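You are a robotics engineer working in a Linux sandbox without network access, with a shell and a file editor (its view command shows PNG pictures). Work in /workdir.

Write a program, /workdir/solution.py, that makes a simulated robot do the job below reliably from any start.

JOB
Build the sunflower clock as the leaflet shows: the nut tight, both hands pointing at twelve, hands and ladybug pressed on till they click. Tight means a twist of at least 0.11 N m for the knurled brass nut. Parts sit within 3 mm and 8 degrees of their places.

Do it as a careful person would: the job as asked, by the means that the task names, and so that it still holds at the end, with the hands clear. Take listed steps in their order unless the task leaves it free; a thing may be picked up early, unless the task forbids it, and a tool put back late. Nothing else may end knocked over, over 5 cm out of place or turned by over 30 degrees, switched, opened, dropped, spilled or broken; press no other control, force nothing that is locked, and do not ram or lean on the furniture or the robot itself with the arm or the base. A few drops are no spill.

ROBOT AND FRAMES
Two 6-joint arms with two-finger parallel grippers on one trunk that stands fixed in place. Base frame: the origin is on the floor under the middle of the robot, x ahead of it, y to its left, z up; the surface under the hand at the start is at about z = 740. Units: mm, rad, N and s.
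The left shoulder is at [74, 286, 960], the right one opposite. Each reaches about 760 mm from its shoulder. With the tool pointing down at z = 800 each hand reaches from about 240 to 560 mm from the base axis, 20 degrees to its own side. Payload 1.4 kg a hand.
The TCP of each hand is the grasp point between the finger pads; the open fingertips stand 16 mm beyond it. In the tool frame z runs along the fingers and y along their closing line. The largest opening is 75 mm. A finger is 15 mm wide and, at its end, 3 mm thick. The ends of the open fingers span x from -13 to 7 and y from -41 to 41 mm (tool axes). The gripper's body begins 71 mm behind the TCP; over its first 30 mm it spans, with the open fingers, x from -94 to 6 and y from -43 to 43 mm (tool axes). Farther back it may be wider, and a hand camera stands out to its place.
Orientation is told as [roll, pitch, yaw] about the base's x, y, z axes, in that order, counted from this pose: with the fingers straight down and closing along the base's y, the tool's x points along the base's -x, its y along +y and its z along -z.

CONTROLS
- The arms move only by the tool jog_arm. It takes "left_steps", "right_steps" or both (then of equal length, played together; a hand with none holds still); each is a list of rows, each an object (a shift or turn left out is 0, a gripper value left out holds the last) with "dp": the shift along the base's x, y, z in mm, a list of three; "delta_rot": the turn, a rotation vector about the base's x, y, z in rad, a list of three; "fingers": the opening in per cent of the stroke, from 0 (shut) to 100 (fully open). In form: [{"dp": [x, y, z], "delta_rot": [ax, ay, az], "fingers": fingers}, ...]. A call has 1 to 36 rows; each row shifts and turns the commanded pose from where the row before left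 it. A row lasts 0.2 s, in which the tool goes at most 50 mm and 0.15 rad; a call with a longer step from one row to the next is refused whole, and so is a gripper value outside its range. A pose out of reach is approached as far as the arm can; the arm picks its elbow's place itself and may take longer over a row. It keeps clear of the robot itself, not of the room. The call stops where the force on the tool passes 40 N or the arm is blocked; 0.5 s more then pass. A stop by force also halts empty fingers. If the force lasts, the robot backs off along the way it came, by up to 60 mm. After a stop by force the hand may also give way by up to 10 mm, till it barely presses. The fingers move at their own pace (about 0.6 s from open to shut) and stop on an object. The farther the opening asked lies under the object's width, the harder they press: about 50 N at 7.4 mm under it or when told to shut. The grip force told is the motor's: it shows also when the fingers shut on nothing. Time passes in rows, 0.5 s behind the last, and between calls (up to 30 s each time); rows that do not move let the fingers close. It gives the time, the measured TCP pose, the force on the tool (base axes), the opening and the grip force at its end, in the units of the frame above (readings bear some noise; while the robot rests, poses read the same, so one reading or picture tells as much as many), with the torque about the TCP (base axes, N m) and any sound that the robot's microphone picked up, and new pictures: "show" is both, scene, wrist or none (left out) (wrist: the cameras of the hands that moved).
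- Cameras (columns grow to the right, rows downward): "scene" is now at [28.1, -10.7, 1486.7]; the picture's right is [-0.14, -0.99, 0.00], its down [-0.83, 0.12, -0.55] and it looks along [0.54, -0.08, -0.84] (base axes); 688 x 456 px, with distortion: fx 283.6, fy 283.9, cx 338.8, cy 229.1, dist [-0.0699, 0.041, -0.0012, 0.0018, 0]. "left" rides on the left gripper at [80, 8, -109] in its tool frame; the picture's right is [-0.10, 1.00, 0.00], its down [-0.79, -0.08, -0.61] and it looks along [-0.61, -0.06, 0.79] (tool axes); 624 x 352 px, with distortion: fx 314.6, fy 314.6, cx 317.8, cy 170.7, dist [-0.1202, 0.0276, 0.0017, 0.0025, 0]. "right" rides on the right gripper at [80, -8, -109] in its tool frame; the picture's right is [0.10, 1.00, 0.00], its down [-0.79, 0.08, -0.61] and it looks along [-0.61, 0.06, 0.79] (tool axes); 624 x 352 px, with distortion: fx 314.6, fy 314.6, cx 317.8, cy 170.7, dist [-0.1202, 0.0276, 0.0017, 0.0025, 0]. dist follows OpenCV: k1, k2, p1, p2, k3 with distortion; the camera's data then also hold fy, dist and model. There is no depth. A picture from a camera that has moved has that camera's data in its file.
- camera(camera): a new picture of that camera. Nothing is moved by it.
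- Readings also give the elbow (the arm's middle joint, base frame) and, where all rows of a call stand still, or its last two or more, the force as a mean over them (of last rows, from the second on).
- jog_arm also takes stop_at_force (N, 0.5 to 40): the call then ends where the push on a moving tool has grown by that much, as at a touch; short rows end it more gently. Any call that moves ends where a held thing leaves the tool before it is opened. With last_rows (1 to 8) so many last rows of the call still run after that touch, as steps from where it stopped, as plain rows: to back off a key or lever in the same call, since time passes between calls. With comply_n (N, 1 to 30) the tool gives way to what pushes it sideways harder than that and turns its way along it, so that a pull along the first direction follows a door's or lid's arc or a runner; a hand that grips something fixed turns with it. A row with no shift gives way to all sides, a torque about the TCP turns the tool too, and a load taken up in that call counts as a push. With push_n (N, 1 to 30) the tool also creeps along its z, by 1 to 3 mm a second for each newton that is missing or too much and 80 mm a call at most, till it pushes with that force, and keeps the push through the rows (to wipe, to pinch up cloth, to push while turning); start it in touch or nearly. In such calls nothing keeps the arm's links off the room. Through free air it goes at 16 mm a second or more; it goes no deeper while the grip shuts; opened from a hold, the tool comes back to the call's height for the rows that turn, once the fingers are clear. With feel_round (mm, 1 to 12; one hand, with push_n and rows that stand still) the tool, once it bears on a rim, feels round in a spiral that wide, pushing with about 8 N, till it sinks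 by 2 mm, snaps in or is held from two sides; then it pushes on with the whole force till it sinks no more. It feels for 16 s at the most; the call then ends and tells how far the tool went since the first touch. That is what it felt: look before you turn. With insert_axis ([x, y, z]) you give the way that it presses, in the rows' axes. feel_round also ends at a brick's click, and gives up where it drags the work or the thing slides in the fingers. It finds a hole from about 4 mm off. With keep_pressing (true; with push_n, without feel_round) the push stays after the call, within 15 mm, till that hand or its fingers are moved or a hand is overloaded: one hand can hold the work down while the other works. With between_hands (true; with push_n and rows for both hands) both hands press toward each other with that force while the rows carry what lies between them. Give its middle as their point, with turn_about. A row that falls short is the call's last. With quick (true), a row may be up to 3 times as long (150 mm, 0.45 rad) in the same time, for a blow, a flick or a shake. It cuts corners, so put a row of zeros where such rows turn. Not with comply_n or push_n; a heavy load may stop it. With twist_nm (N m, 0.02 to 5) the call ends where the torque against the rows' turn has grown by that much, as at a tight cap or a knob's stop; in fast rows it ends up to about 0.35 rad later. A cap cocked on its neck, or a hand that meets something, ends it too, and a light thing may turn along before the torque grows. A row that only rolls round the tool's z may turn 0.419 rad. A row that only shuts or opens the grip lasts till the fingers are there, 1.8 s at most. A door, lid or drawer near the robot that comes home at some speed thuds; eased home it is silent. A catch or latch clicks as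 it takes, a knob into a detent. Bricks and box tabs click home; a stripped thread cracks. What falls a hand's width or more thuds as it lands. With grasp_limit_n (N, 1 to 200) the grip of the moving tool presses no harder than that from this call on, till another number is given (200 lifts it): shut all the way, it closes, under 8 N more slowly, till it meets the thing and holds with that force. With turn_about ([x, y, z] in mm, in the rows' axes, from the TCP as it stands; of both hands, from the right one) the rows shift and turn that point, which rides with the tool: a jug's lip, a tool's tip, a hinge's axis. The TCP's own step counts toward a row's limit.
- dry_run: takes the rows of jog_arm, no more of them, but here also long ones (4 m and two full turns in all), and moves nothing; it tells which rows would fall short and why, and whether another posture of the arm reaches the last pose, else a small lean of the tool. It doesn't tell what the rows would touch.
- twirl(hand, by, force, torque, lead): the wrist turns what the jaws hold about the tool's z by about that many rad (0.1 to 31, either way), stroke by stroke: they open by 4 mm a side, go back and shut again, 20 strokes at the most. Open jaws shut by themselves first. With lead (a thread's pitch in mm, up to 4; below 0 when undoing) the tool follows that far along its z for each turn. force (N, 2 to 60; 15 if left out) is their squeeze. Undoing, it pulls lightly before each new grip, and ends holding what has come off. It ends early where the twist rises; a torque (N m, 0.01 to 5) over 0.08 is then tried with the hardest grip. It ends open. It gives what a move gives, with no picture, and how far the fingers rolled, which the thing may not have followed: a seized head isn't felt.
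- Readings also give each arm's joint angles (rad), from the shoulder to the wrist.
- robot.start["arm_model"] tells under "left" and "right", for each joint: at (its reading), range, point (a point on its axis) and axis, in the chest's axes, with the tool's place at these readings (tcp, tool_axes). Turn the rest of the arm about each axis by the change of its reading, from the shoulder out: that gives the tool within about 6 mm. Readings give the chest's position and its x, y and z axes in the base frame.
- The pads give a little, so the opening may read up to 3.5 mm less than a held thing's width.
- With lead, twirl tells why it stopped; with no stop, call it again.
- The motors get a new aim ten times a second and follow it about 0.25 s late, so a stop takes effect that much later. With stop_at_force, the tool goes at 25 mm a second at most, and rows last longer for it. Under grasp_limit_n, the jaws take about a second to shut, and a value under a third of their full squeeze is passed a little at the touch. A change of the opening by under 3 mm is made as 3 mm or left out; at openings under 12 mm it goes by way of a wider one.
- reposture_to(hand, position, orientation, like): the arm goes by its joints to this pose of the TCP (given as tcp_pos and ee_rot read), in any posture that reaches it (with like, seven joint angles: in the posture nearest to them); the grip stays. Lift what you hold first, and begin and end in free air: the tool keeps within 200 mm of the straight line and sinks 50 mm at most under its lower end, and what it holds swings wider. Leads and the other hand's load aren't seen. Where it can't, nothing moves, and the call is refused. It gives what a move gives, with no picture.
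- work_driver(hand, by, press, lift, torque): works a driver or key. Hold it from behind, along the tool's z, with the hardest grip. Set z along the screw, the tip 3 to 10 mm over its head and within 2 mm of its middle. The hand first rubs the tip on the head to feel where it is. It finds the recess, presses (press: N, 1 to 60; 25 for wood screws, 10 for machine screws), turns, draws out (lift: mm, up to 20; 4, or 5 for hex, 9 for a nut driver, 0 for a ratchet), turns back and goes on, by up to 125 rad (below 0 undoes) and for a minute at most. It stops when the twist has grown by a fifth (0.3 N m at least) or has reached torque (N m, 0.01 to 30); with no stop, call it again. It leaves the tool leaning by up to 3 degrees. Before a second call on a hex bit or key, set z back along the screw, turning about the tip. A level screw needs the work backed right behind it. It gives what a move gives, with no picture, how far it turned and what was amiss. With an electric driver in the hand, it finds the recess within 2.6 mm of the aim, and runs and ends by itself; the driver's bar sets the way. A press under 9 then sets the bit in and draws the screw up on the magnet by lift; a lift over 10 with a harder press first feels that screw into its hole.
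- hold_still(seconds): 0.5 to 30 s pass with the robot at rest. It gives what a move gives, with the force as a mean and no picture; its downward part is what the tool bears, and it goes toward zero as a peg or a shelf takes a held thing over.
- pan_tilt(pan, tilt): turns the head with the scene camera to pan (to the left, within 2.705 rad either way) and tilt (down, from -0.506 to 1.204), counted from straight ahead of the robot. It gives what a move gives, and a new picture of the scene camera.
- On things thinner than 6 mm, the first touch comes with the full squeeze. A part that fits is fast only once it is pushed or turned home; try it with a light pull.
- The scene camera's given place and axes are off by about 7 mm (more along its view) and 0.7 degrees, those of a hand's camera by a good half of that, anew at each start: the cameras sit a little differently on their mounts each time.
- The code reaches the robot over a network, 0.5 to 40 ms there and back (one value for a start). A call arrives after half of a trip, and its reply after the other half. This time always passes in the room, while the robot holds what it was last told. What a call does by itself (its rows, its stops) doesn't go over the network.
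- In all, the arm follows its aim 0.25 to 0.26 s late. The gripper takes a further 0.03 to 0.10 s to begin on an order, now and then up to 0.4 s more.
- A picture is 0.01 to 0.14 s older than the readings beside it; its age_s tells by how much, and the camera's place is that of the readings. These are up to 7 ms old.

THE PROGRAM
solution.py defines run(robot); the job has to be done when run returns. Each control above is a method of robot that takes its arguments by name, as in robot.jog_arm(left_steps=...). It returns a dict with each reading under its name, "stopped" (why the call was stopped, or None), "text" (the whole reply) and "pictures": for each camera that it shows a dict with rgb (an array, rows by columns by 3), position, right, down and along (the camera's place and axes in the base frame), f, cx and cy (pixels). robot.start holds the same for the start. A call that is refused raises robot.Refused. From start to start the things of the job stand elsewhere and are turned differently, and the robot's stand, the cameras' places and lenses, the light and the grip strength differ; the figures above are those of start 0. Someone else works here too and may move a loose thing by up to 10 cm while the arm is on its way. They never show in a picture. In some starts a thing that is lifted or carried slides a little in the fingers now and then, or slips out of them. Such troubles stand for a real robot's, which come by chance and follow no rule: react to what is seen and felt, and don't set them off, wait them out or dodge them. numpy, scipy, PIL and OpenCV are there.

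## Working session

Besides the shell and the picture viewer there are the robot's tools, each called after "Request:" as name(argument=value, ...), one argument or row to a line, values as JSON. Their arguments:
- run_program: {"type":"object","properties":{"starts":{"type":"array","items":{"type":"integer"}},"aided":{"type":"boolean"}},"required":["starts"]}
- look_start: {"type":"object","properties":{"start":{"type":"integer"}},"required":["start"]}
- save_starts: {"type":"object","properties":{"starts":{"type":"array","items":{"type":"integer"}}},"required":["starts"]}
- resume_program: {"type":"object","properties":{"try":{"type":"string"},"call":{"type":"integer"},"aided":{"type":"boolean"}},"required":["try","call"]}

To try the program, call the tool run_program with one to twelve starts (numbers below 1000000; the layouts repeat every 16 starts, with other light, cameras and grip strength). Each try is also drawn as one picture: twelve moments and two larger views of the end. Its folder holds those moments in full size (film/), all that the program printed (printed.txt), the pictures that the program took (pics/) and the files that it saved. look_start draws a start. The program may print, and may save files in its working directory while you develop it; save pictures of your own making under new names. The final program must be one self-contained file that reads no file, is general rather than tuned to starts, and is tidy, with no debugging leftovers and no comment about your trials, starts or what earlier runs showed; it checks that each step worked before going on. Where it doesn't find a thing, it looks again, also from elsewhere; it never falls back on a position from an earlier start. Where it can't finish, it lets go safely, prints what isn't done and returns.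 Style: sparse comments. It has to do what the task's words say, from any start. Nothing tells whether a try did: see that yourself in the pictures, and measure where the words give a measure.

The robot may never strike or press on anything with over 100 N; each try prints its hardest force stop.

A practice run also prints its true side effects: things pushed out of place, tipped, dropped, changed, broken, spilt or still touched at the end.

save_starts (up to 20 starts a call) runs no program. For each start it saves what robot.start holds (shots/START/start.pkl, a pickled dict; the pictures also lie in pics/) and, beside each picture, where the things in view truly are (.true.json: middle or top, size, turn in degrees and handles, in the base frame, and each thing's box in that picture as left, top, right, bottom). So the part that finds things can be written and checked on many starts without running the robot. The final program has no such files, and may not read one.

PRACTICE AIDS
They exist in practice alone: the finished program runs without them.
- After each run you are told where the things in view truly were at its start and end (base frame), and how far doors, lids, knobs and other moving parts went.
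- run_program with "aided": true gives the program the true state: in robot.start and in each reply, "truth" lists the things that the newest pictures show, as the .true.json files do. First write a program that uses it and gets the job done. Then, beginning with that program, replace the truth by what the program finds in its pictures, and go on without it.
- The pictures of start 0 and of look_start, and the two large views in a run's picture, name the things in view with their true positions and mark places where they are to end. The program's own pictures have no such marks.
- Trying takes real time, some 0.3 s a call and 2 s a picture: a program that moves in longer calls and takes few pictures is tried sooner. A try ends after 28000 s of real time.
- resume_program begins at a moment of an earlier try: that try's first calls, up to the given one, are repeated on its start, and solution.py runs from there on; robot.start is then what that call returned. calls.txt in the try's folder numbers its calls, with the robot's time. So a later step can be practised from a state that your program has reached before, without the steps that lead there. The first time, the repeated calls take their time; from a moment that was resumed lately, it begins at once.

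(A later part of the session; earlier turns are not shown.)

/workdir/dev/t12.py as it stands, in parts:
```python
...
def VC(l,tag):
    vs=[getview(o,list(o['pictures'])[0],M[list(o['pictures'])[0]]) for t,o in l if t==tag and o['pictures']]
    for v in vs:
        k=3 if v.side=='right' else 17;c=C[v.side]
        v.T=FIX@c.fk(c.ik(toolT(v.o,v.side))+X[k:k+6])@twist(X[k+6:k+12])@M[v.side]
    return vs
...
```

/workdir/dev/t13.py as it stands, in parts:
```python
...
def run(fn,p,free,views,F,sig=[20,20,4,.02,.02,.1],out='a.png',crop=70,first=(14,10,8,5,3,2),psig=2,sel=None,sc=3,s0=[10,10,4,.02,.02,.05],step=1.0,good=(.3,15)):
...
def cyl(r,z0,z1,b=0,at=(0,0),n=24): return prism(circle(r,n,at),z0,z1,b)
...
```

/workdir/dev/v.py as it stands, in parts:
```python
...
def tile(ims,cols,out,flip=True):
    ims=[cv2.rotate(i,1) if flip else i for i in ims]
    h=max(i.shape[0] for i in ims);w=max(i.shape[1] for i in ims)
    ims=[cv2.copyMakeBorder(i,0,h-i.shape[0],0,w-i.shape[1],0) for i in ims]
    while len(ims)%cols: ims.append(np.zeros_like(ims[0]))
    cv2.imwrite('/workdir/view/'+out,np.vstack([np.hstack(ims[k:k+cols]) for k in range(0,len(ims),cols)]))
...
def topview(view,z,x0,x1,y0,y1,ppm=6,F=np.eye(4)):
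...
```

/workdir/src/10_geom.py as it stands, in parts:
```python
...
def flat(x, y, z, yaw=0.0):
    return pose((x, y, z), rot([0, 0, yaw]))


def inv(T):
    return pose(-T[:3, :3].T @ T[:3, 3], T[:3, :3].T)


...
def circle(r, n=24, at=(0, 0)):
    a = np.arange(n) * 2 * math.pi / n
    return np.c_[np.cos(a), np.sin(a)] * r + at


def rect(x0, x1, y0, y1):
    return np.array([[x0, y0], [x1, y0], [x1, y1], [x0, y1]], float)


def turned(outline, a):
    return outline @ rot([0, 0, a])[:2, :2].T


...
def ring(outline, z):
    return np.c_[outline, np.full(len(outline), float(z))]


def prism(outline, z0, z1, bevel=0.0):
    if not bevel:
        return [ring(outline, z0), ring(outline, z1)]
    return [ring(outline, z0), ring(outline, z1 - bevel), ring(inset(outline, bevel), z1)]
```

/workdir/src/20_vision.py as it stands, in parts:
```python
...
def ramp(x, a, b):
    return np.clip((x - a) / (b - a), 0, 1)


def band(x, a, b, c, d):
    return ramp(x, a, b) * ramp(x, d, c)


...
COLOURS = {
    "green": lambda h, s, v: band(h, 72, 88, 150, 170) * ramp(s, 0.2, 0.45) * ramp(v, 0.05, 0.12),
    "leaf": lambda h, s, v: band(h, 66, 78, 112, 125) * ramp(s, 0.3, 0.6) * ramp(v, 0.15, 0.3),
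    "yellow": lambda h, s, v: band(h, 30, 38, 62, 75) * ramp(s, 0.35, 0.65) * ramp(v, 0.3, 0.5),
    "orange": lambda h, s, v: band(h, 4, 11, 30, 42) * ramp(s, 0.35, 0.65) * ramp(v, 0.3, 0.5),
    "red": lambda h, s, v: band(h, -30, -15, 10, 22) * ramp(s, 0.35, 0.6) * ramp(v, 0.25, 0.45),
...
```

View /workdir/view/b.png

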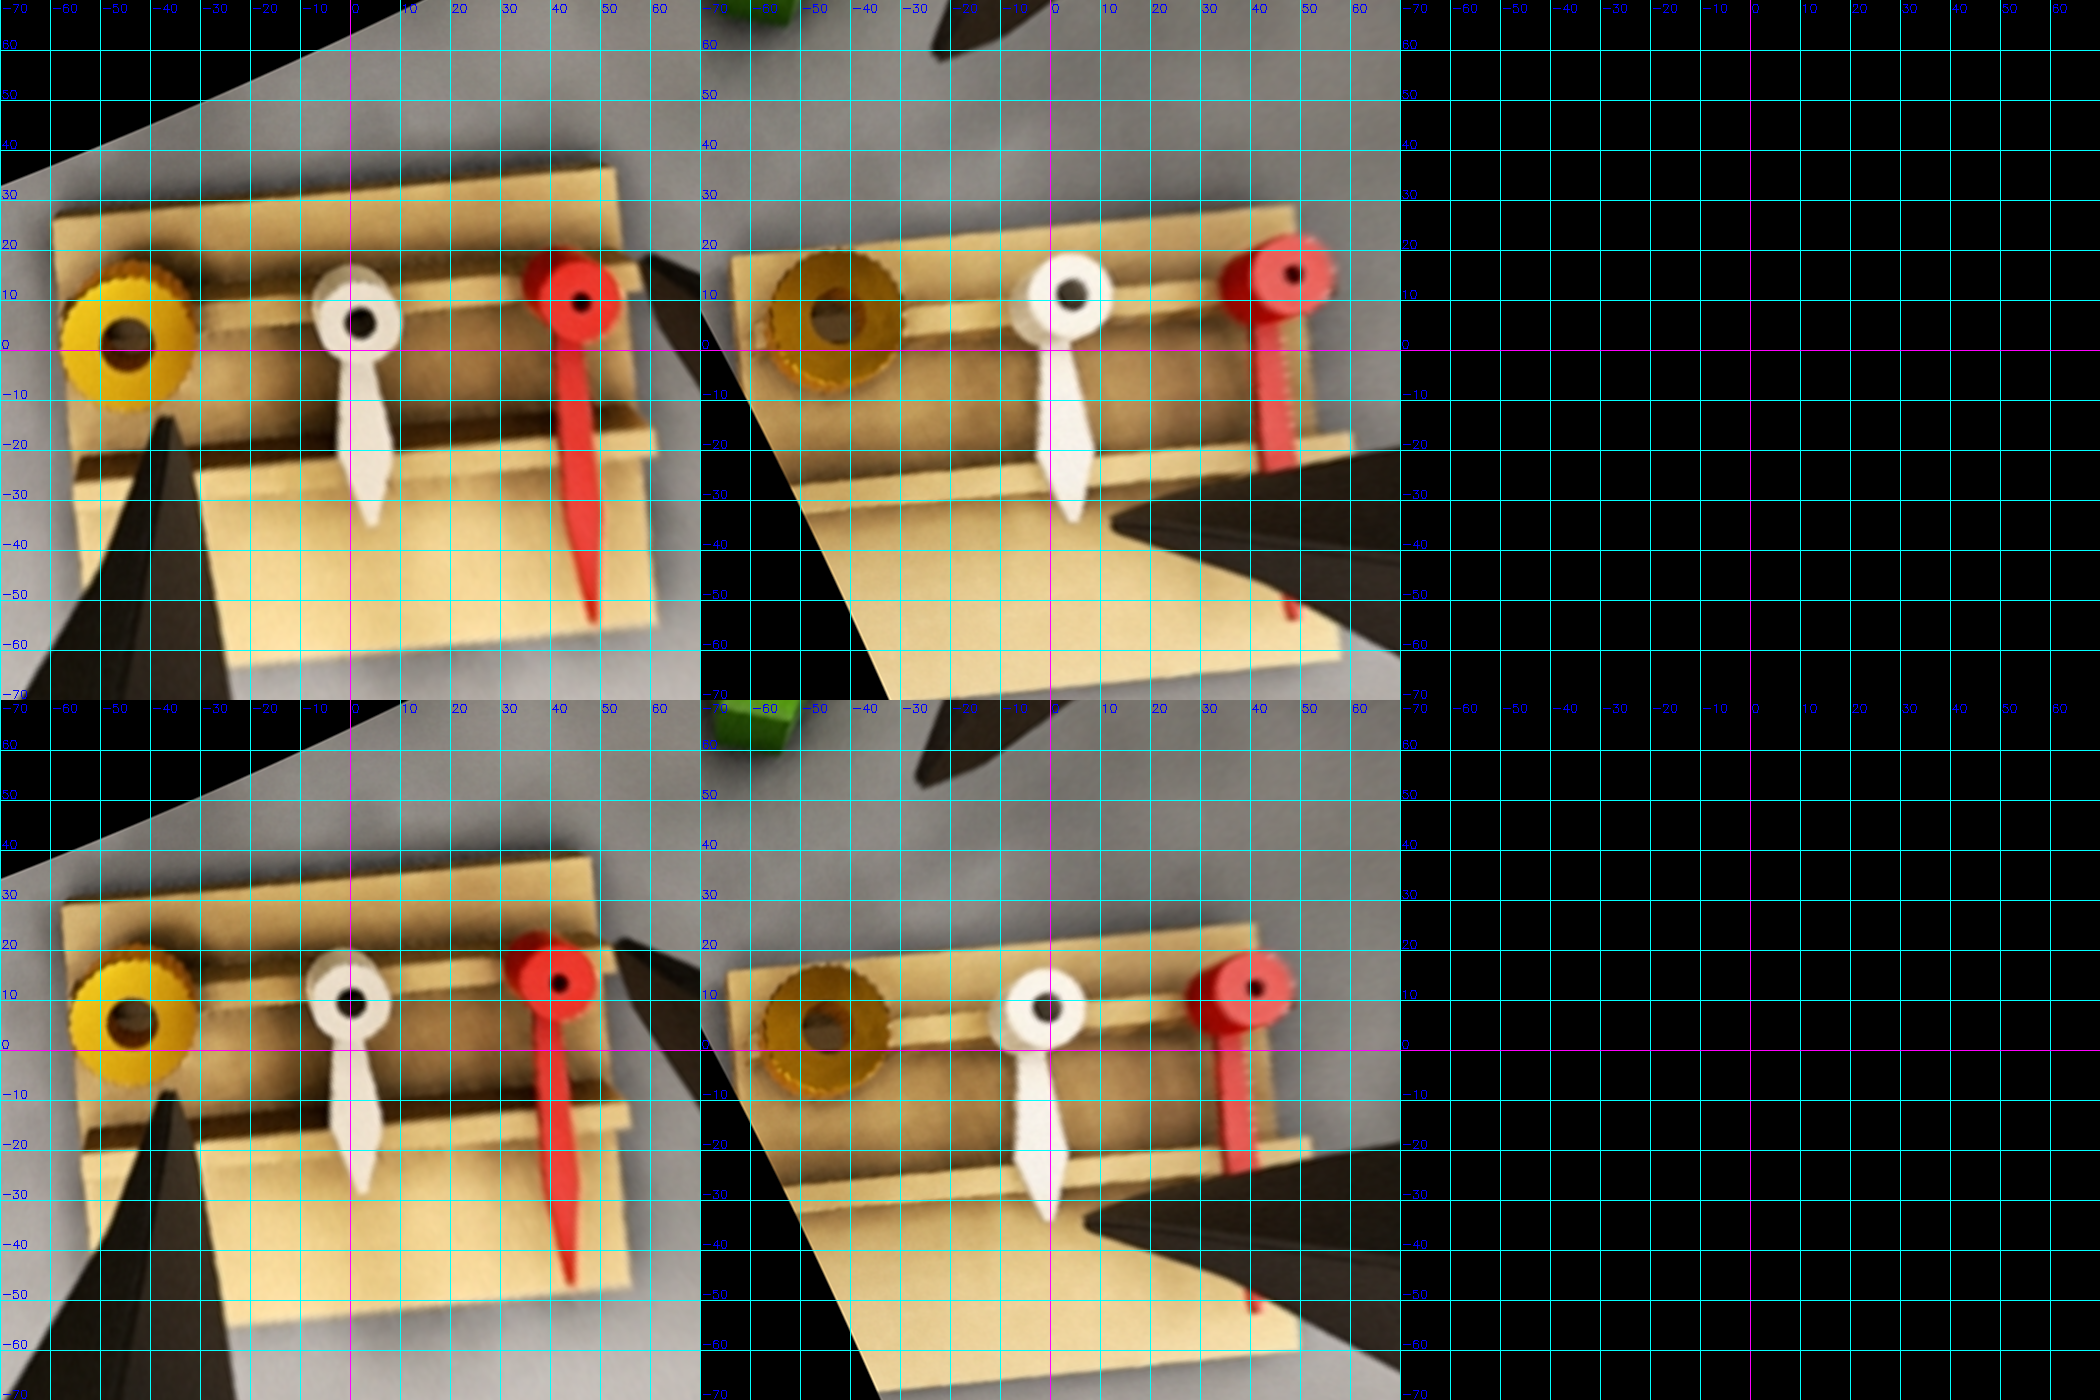

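View /workdir/view/a.png

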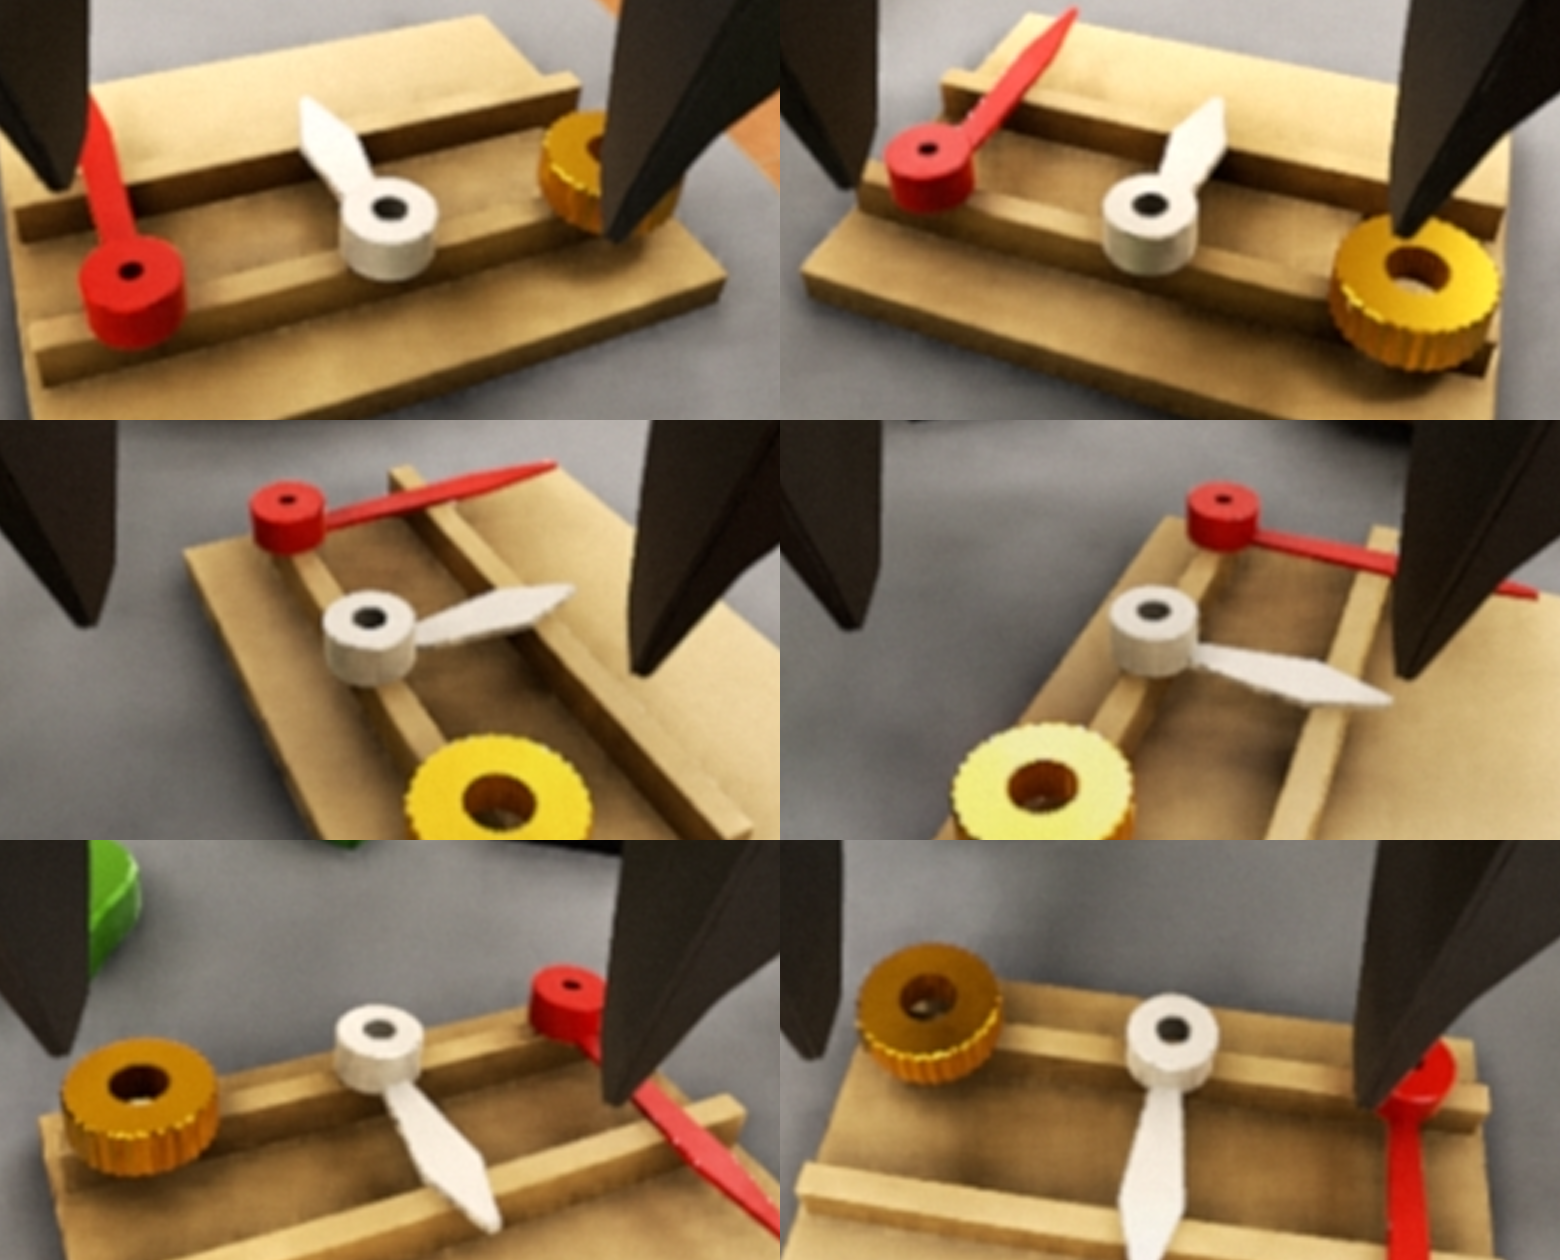

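```bash
cd /workdir; cat >> dev/t13.py <<'EOF'
def blade(r,w0,x1,w1,L,w2): return np.array([[r,-w0],[x1,-w1],[L,-w2],[L,w2],[x1,w1],[r,w0]])
if arg=='rack2':
    vs=VC(log3,'rack')+VC(log,'rack')
    def rack(p,k=0):
        z=p['z'];W=lambda o:turned(o,p['wa']/50)+[p['wx'],p['wy']];R=lambda o:turned(o,p['ra']/50)+[p['rx'],p['ry']];N=lambda o:o+[p['nx'],p['ny']]
        s=[('wood',prism(rect(p['x0'],p['x1'],-p['by'],p['by']),0,p['bh'])),('wood',prism(rect(-p['rw'],p['rw'],-p['rl'],p['rl']),p['bh'],z)),('wood',prism(rect(p['x2']-p['rw'],p['x2']+p['rw'],-p['rl'],p['rl']),p['bh'],z)),
           ('white',prism(W(circle(p['wr'])),z,z+p['wh'])),('white',prism(W(blade(7,p['w0'],p['wx1'],p['w1'],p['wL'],p['w2'])),z,z+1.5)),
           ('red',prism(R(circle(p['rr'])),z,z+p['rh'])),('red',prism(R(blade(7,p['r0'],p['rx1'],p['r1'],p['rL'],p['r2'])),z,z+1.5)),
           ('brass',prism(N(circle(p['nr'])),z,z+p['nh'],.5))]
        return s,[('white',ring(W(circle(p['whole'])),z+p['wh']),'hole'),('red',ring(R(circle(p['rhole'])),z+p['rh']),'hole'),('brass',ring(N(circle(p['nhole'])),z+p['nh']),'hole')]
    p=dict(z=18,wa=0,wx=0,wy=0,ra=0,rx=0,ry=41,nx=0,ny=-44,x0=-22,x1=75,by=60,bh=8,rw=2.7,rl=58,x2=33,wr=8,wh=9,w0=3,wx1=29,w1=5.5,wL=44,w2=1.2,rr=8,rh=9,r0=2.7,rx1=45,r1=3.6,rL=66,r2=.8,nr=13,nh=9,whole=3,rhole=1.8,nhole=5)
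    run(rack,p,[k for k in p if k not in('rl',)],vs,flat(315,-351,740,np.radians(-85.5)),crop=120,sc=3,sel=[1,3,6,8],psig=1.5)
if arg=='bug':
    vs=VC(log3,'bug')+VC(log,'bug')
    def bug(p,k=0):
        rings=[ring(circle(p['r']),0),ring(circle(p['r']),p['h'])]+[ring(circle(p['r']*math.cos(a)),p['h']+p['d']*math.sin(a)) for a in(.35,.7,1.05,1.35)]
        head=[ring(circle(p['hr']*math.cos(a),12,(p['hx'],0)),p['hz']+p['hr']*math.sin(a)) for a in(-1.2,-.6,0,.6,1.2)]
        return [('red',rings),('black',head)]
    p=dict(r=10.5,h=8,d=9,hr=4.5,hx=10,hz=5.5)
    tile([topview(v,8,-25,25,-25,25,8,flat(545,-105,740)) for v in vs[:8]],4,'b.png',False)
    run(bug,p,list(p),vs,flat(545,-105,740,np.radians(float(sys.argv[2]))),crop=36,sc=5,psig=2,s0=[10,10,2,.005,.005,.3],sig=[10,10,1,.005,.005,.3])
EOF
python dev/t13.py rack2; cp view/a.png view/c.png;  python dev/t13.py bug 200
```

```text
inliers 0.95 rms 0.27 f 314.6000000000049 3.1399999999780055e-06
z=17.53(0.15), wa=0.09(0.07), wx=-0.10(0.18), wy=-0.03(0.06), ra=-0.08(0.06), rx=-0.18(0.18), ry=41.76(0.07), nx=-0.11(0.19), ny=-43.84(0.08), x0=-19.42(0.19), x1=77.42(0.21), by=60.12(0.08), bh=7.44(0.18), rw=2.63(0.08), x2=32.91(0.20), wr=7.83(0.03), wh=8.42(0.08), w0=2.62(0.06), wx1=28.76(0.20), w1=5.38(0.04), wL=42.68(0.13), w2=0.92(0.08), rr=7.52(0.04), rh=8.47(0.09), r0=2.47(0.05), rx1=44.89(0.46), r1=3.62(0.04), rL=65.92(0.18), r2=0.70(0.07), nr=12.72(0.04), nh=8.41(0.10), whole=2.89(0.04), rhole=1.70(0.06), nhole=5.07(0.04)
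inliers 0.95 rms 0.27 f 314.59999999999945 3.1399999999778526e-06
z=17.57(0.15), wa=0.12(0.07), wx=-0.03(0.17), wy=-0.05(0.06), ra=-0.02(0.06), rx=-0.09(0.17), ry=41.73(0.07), nx=-0.05(0.18), ny=-43.83(0.07), x0=-19.27(0.18), x1=77.58(0.20), by=60.13(0.08), bh=7.49(0.18), rw=2.63(0.08), x2=33.00(0.20), wr=7.83(0.03), wh=8.41(0.08), w0=2.62(0.06), wx1=28.76(0.20), w1=5.38(0.04), wL=42.66(0.13), w2=0.93(0.08), rr=7.53(0.04), rh=8.44(0.09), r0=2.47(0.05), rx1=44.83(0.46), r1=3.63(0.04), rL=65.93(0.18), r2=0.70(0.07), nr=12.71(0.04), nh=8.41(0.10), whole=2.89(0.04), rhole=1.70(0.06), nhole=5.07(0.04)
[-1.52  1.88  1.   -0.73 -0.67  0.93]
[-0.14  1.36  1.62 -0.67 -0.37  0.56]
[-1.67  0.51  1.43 -0.65 -0.72  0.68]
[-0.45 -0.13  1.55 -0.67 -0.51  0.54]
[ 0.19 -2.4   0.89 -0.64 -0.5   0.34]
[ 0.9  -1.01  1.25 -0.61 -0.82  0.56]
[ 2.33 -3.11  0.58 -0.74 -0.52  0.49]
[ 0.99 -1.62  2.13 -0.72 -0.62  0.95]
[ 3.72 -2.21  0.15 -0.97 -0.41  0.69]
[ 2.97 -0.95  1.81 -0.68 -0.63  0.86]
[ 4.28 -0.05  1.9  -0.57 -0.57  0.51]
[ 4.28 -0.95  2.26 -0.66 -0.69  0.71]
[ 1.79 -0.72  4.33 -0.65 -0.63  0.99]
[ 1.68 -1.51  1.86 -0.85 -0.75  0.54]
[ 0.97 -1.85  3.86 -1.08 -0.75  1.11]
[ 1.12 -0.54  1.06 -0.97 -0.64  0.6 ]
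[ 0.56 -2.24  2.32 -1.4  -0.56  0.68]
inliers 0.85 rms 0.35 f 314.60000000000036 3.139999999999948e-06
r=10.17(0.08), h=8.22(0.53), d=8.14(0.73), hr=4.15(0.16), hx=10.88(0.55), hz=5.10(0.70)
inliers 0.84 rms 0.32 f 314.6000000000009 3.139999999999945e-06
r=10.16(0.08), h=8.31(0.51), d=7.91(0.73), hr=4.28(0.16), hx=10.95(0.57), hz=4.88(0.68)
[ -9.22  -3.37  -1.74   0.01  -0.   -16.62]
[ -9.14  -1.26  -2.12  -0.     0.01 -14.08]
[ -9.51  -3.48  -2.63   0.02  -0.   -13.91]
[ -9.42  -4.62  -2.47   0.     0.   -15.84]
[ -7.52  -4.42  -1.48   0.02  -0.01 -12.8 ]
[ -8.16  -3.23  -2.03   0.01  -0.   -11.62]
[ -9.4   -3.64  -2.09  -0.    -0.   -16.57]
```

View /workdir/view/c.png

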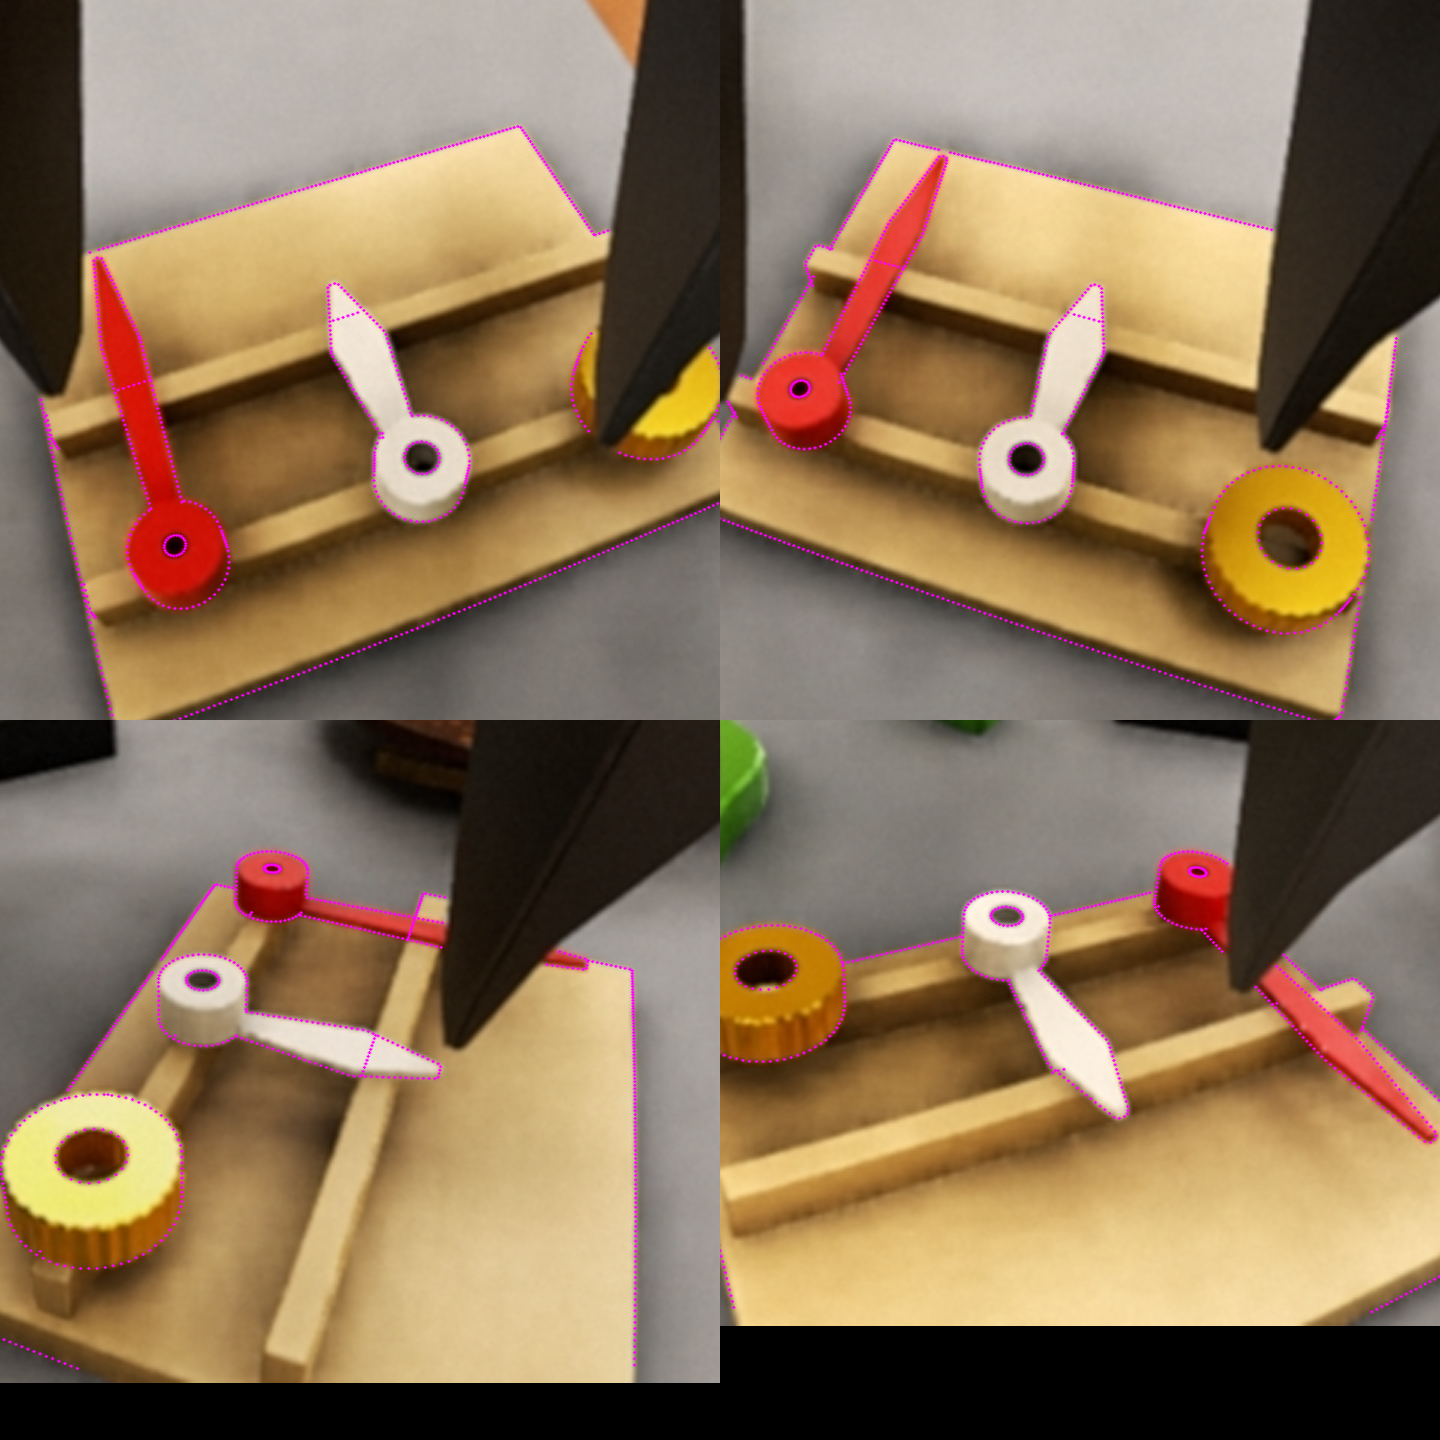

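View /workdir/view/a.png

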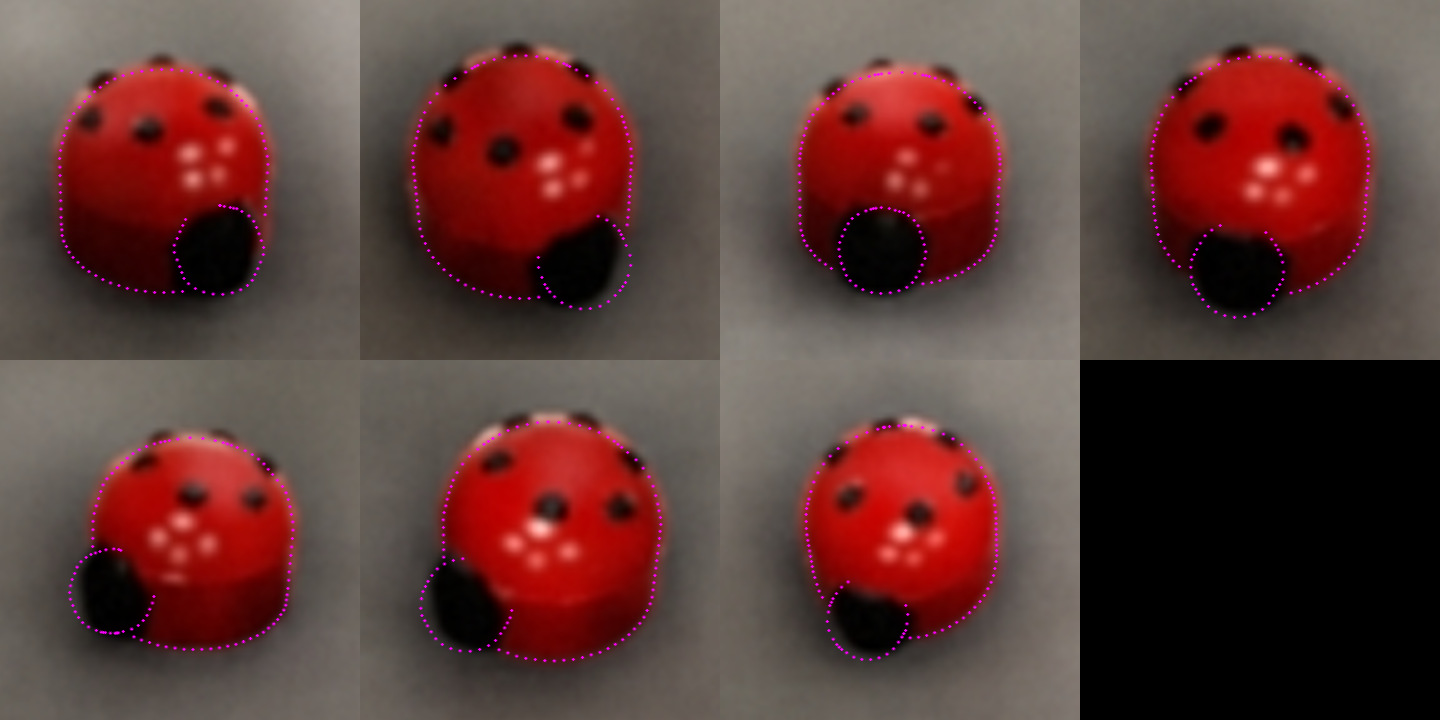

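```bash
cd /workdir; cat >> dev/t13.py <<'EOF'
if arg=='back':
    COLOURS['shaft']=lambda h,s,v: band(h,10,20,60,80)*ramp(s,.4,.65)
    vs=VC(log3,'back')+VC(log3,'pin')[::2]+VC(log,'back')[::2]+VC(log,'stem')[::2];print(len(vs))
    def back(p,k=0):
        s=[('green',prism(circle(86.2,48),0,p['h'],p['bev'])),
           ('green',prism(rect(-p['L'],-80,-p['sw'],p['sw']),0,p['h'],p['bev'])),
           ('green',prism(rect(-p['cx']-p['cw'],-p['cx']+p['cw'],-p['cl'],p['cl']),0,p['h'],p['bev']))]
        for k in range(12): s.append(('wood',prism(turned(rect(p['pr']-p['pl'],p['pr']+p['pl'],-p['pw'],p['pw']),k*math.pi/6),p['h'],p['h']+p['ph'],p['pb'])))
        for sg in(1,-1): s.append(('wood',prism(rect(-p['cx']-p['lw'],-p['cx']+p['lw'],sg*p['ly']-p['lw'],sg*p['ly']+p['lw']),p['h'],p['h']+p['ph'],p['pb'])))
        s.append(('shaft',cyl(p['dr'],p['h'],p['dz'],.6,(p['dx'],0),12)));s.append(('shaft',cyl(p['br'],p['h'],p['bz'],.6,(p['bx'],0),12)))
        a,c=p['a'],p['c'];o=np.array([[-a,-a],[a,-a],[a,a-c],[a-c,a],[-a,a]])
        return s,[('green',ring(o,p['h']),'hole')]
    p=dict(h=15.5,bev=.6,L=183.5,sw=10.35,cx=145,cw=10.8,cl=29.3,pr=68,pl=7,pw=3.04,ph=10.7,pb=.6,lw=4.15,ly=19,dr=2.5,dz=37,dx=44,br=3,bz=23,bx=-171,a=28.5,c=14)
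    p,vs,Ts=run(back,p,[k for k in p],vs,FB,crop=170,sc=2,sel=[0,1,2,3],psig=1.5,step=2)
    for v,T in zip(vs,Ts): v.T=FB@inv(T)
    tile([topview(vs[i],z,-45,55,-45,45,6,FB) for z in(15.5,7.5) for i in(0,1,5)],3,'b.png',False)
EOF
python dev/t13.py back
```

```text
10
inliers 0.87 rms 0.29 f 314.60000000001986 3.1399999999798343e-06
h=15.80(0.15), bev=0.27(0.13), L=183.41(0.18), sw=10.46(0.06), cx=145.04(0.14), cw=10.38(0.08), cl=29.24(0.09), pr=68.00(0.06), pl=7.03(0.04), pw=3.02(0.04), ph=11.12(0.24), pb=0.92(0.28), lw=4.12(0.06), ly=19.00(0.09), dr=2.66(0.14), dz=36.73(0.48), dx=43.58(0.36), br=3.00(0.13), bz=23.39(0.40), bx=-171.95(0.20), a=29.54(0.06), c=17.02(0.25)
inliers 0.87 rms 0.29 f 314.60000000004453 3.1399999999796555e-06
h=15.82(0.15), bev=0.27(0.13), L=183.41(0.18), sw=10.47(0.06), cx=145.07(0.14), cw=10.37(0.08), cl=29.23(0.09), pr=68.00(0.06), pl=7.03(0.04), pw=3.02(0.04), ph=11.16(0.24), pb=0.97(0.28), lw=4.11(0.06), ly=18.99(0.09), dr=2.64(0.14), dz=36.72(0.48), dx=43.59(0.36), br=2.98(0.13), bz=23.52(0.42), bx=-171.99(0.20), a=29.56(0.06), c=17.19(0.25)
[ 1.94 -0.25 -0.7   0.17 -0.14 -0.43]
[ 1.34  0.28 -1.05  0.22 -0.06 -0.44]
[ 0.91  0.75 -0.5   0.21 -0.06  0.02]
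[-1.    1.6  -0.69  0.48  0.21 -0.11]
[ 0.42  1.23 -1.59  0.01  0.14  0.01]
[ 0.74  1.44 -0.61  0.12 -0.17  0.17]
[ 0.36  1.81 -0.12  0.21 -0.09  0.19]
[ 0.22  1.15  0.21  0.34 -0.05 -0.03]
[ 0.72 -0.43 -0.3   0.26  0.21 -0.14]
[-0.27  1.18 -0.92  0.11  0.17  0.04]
```

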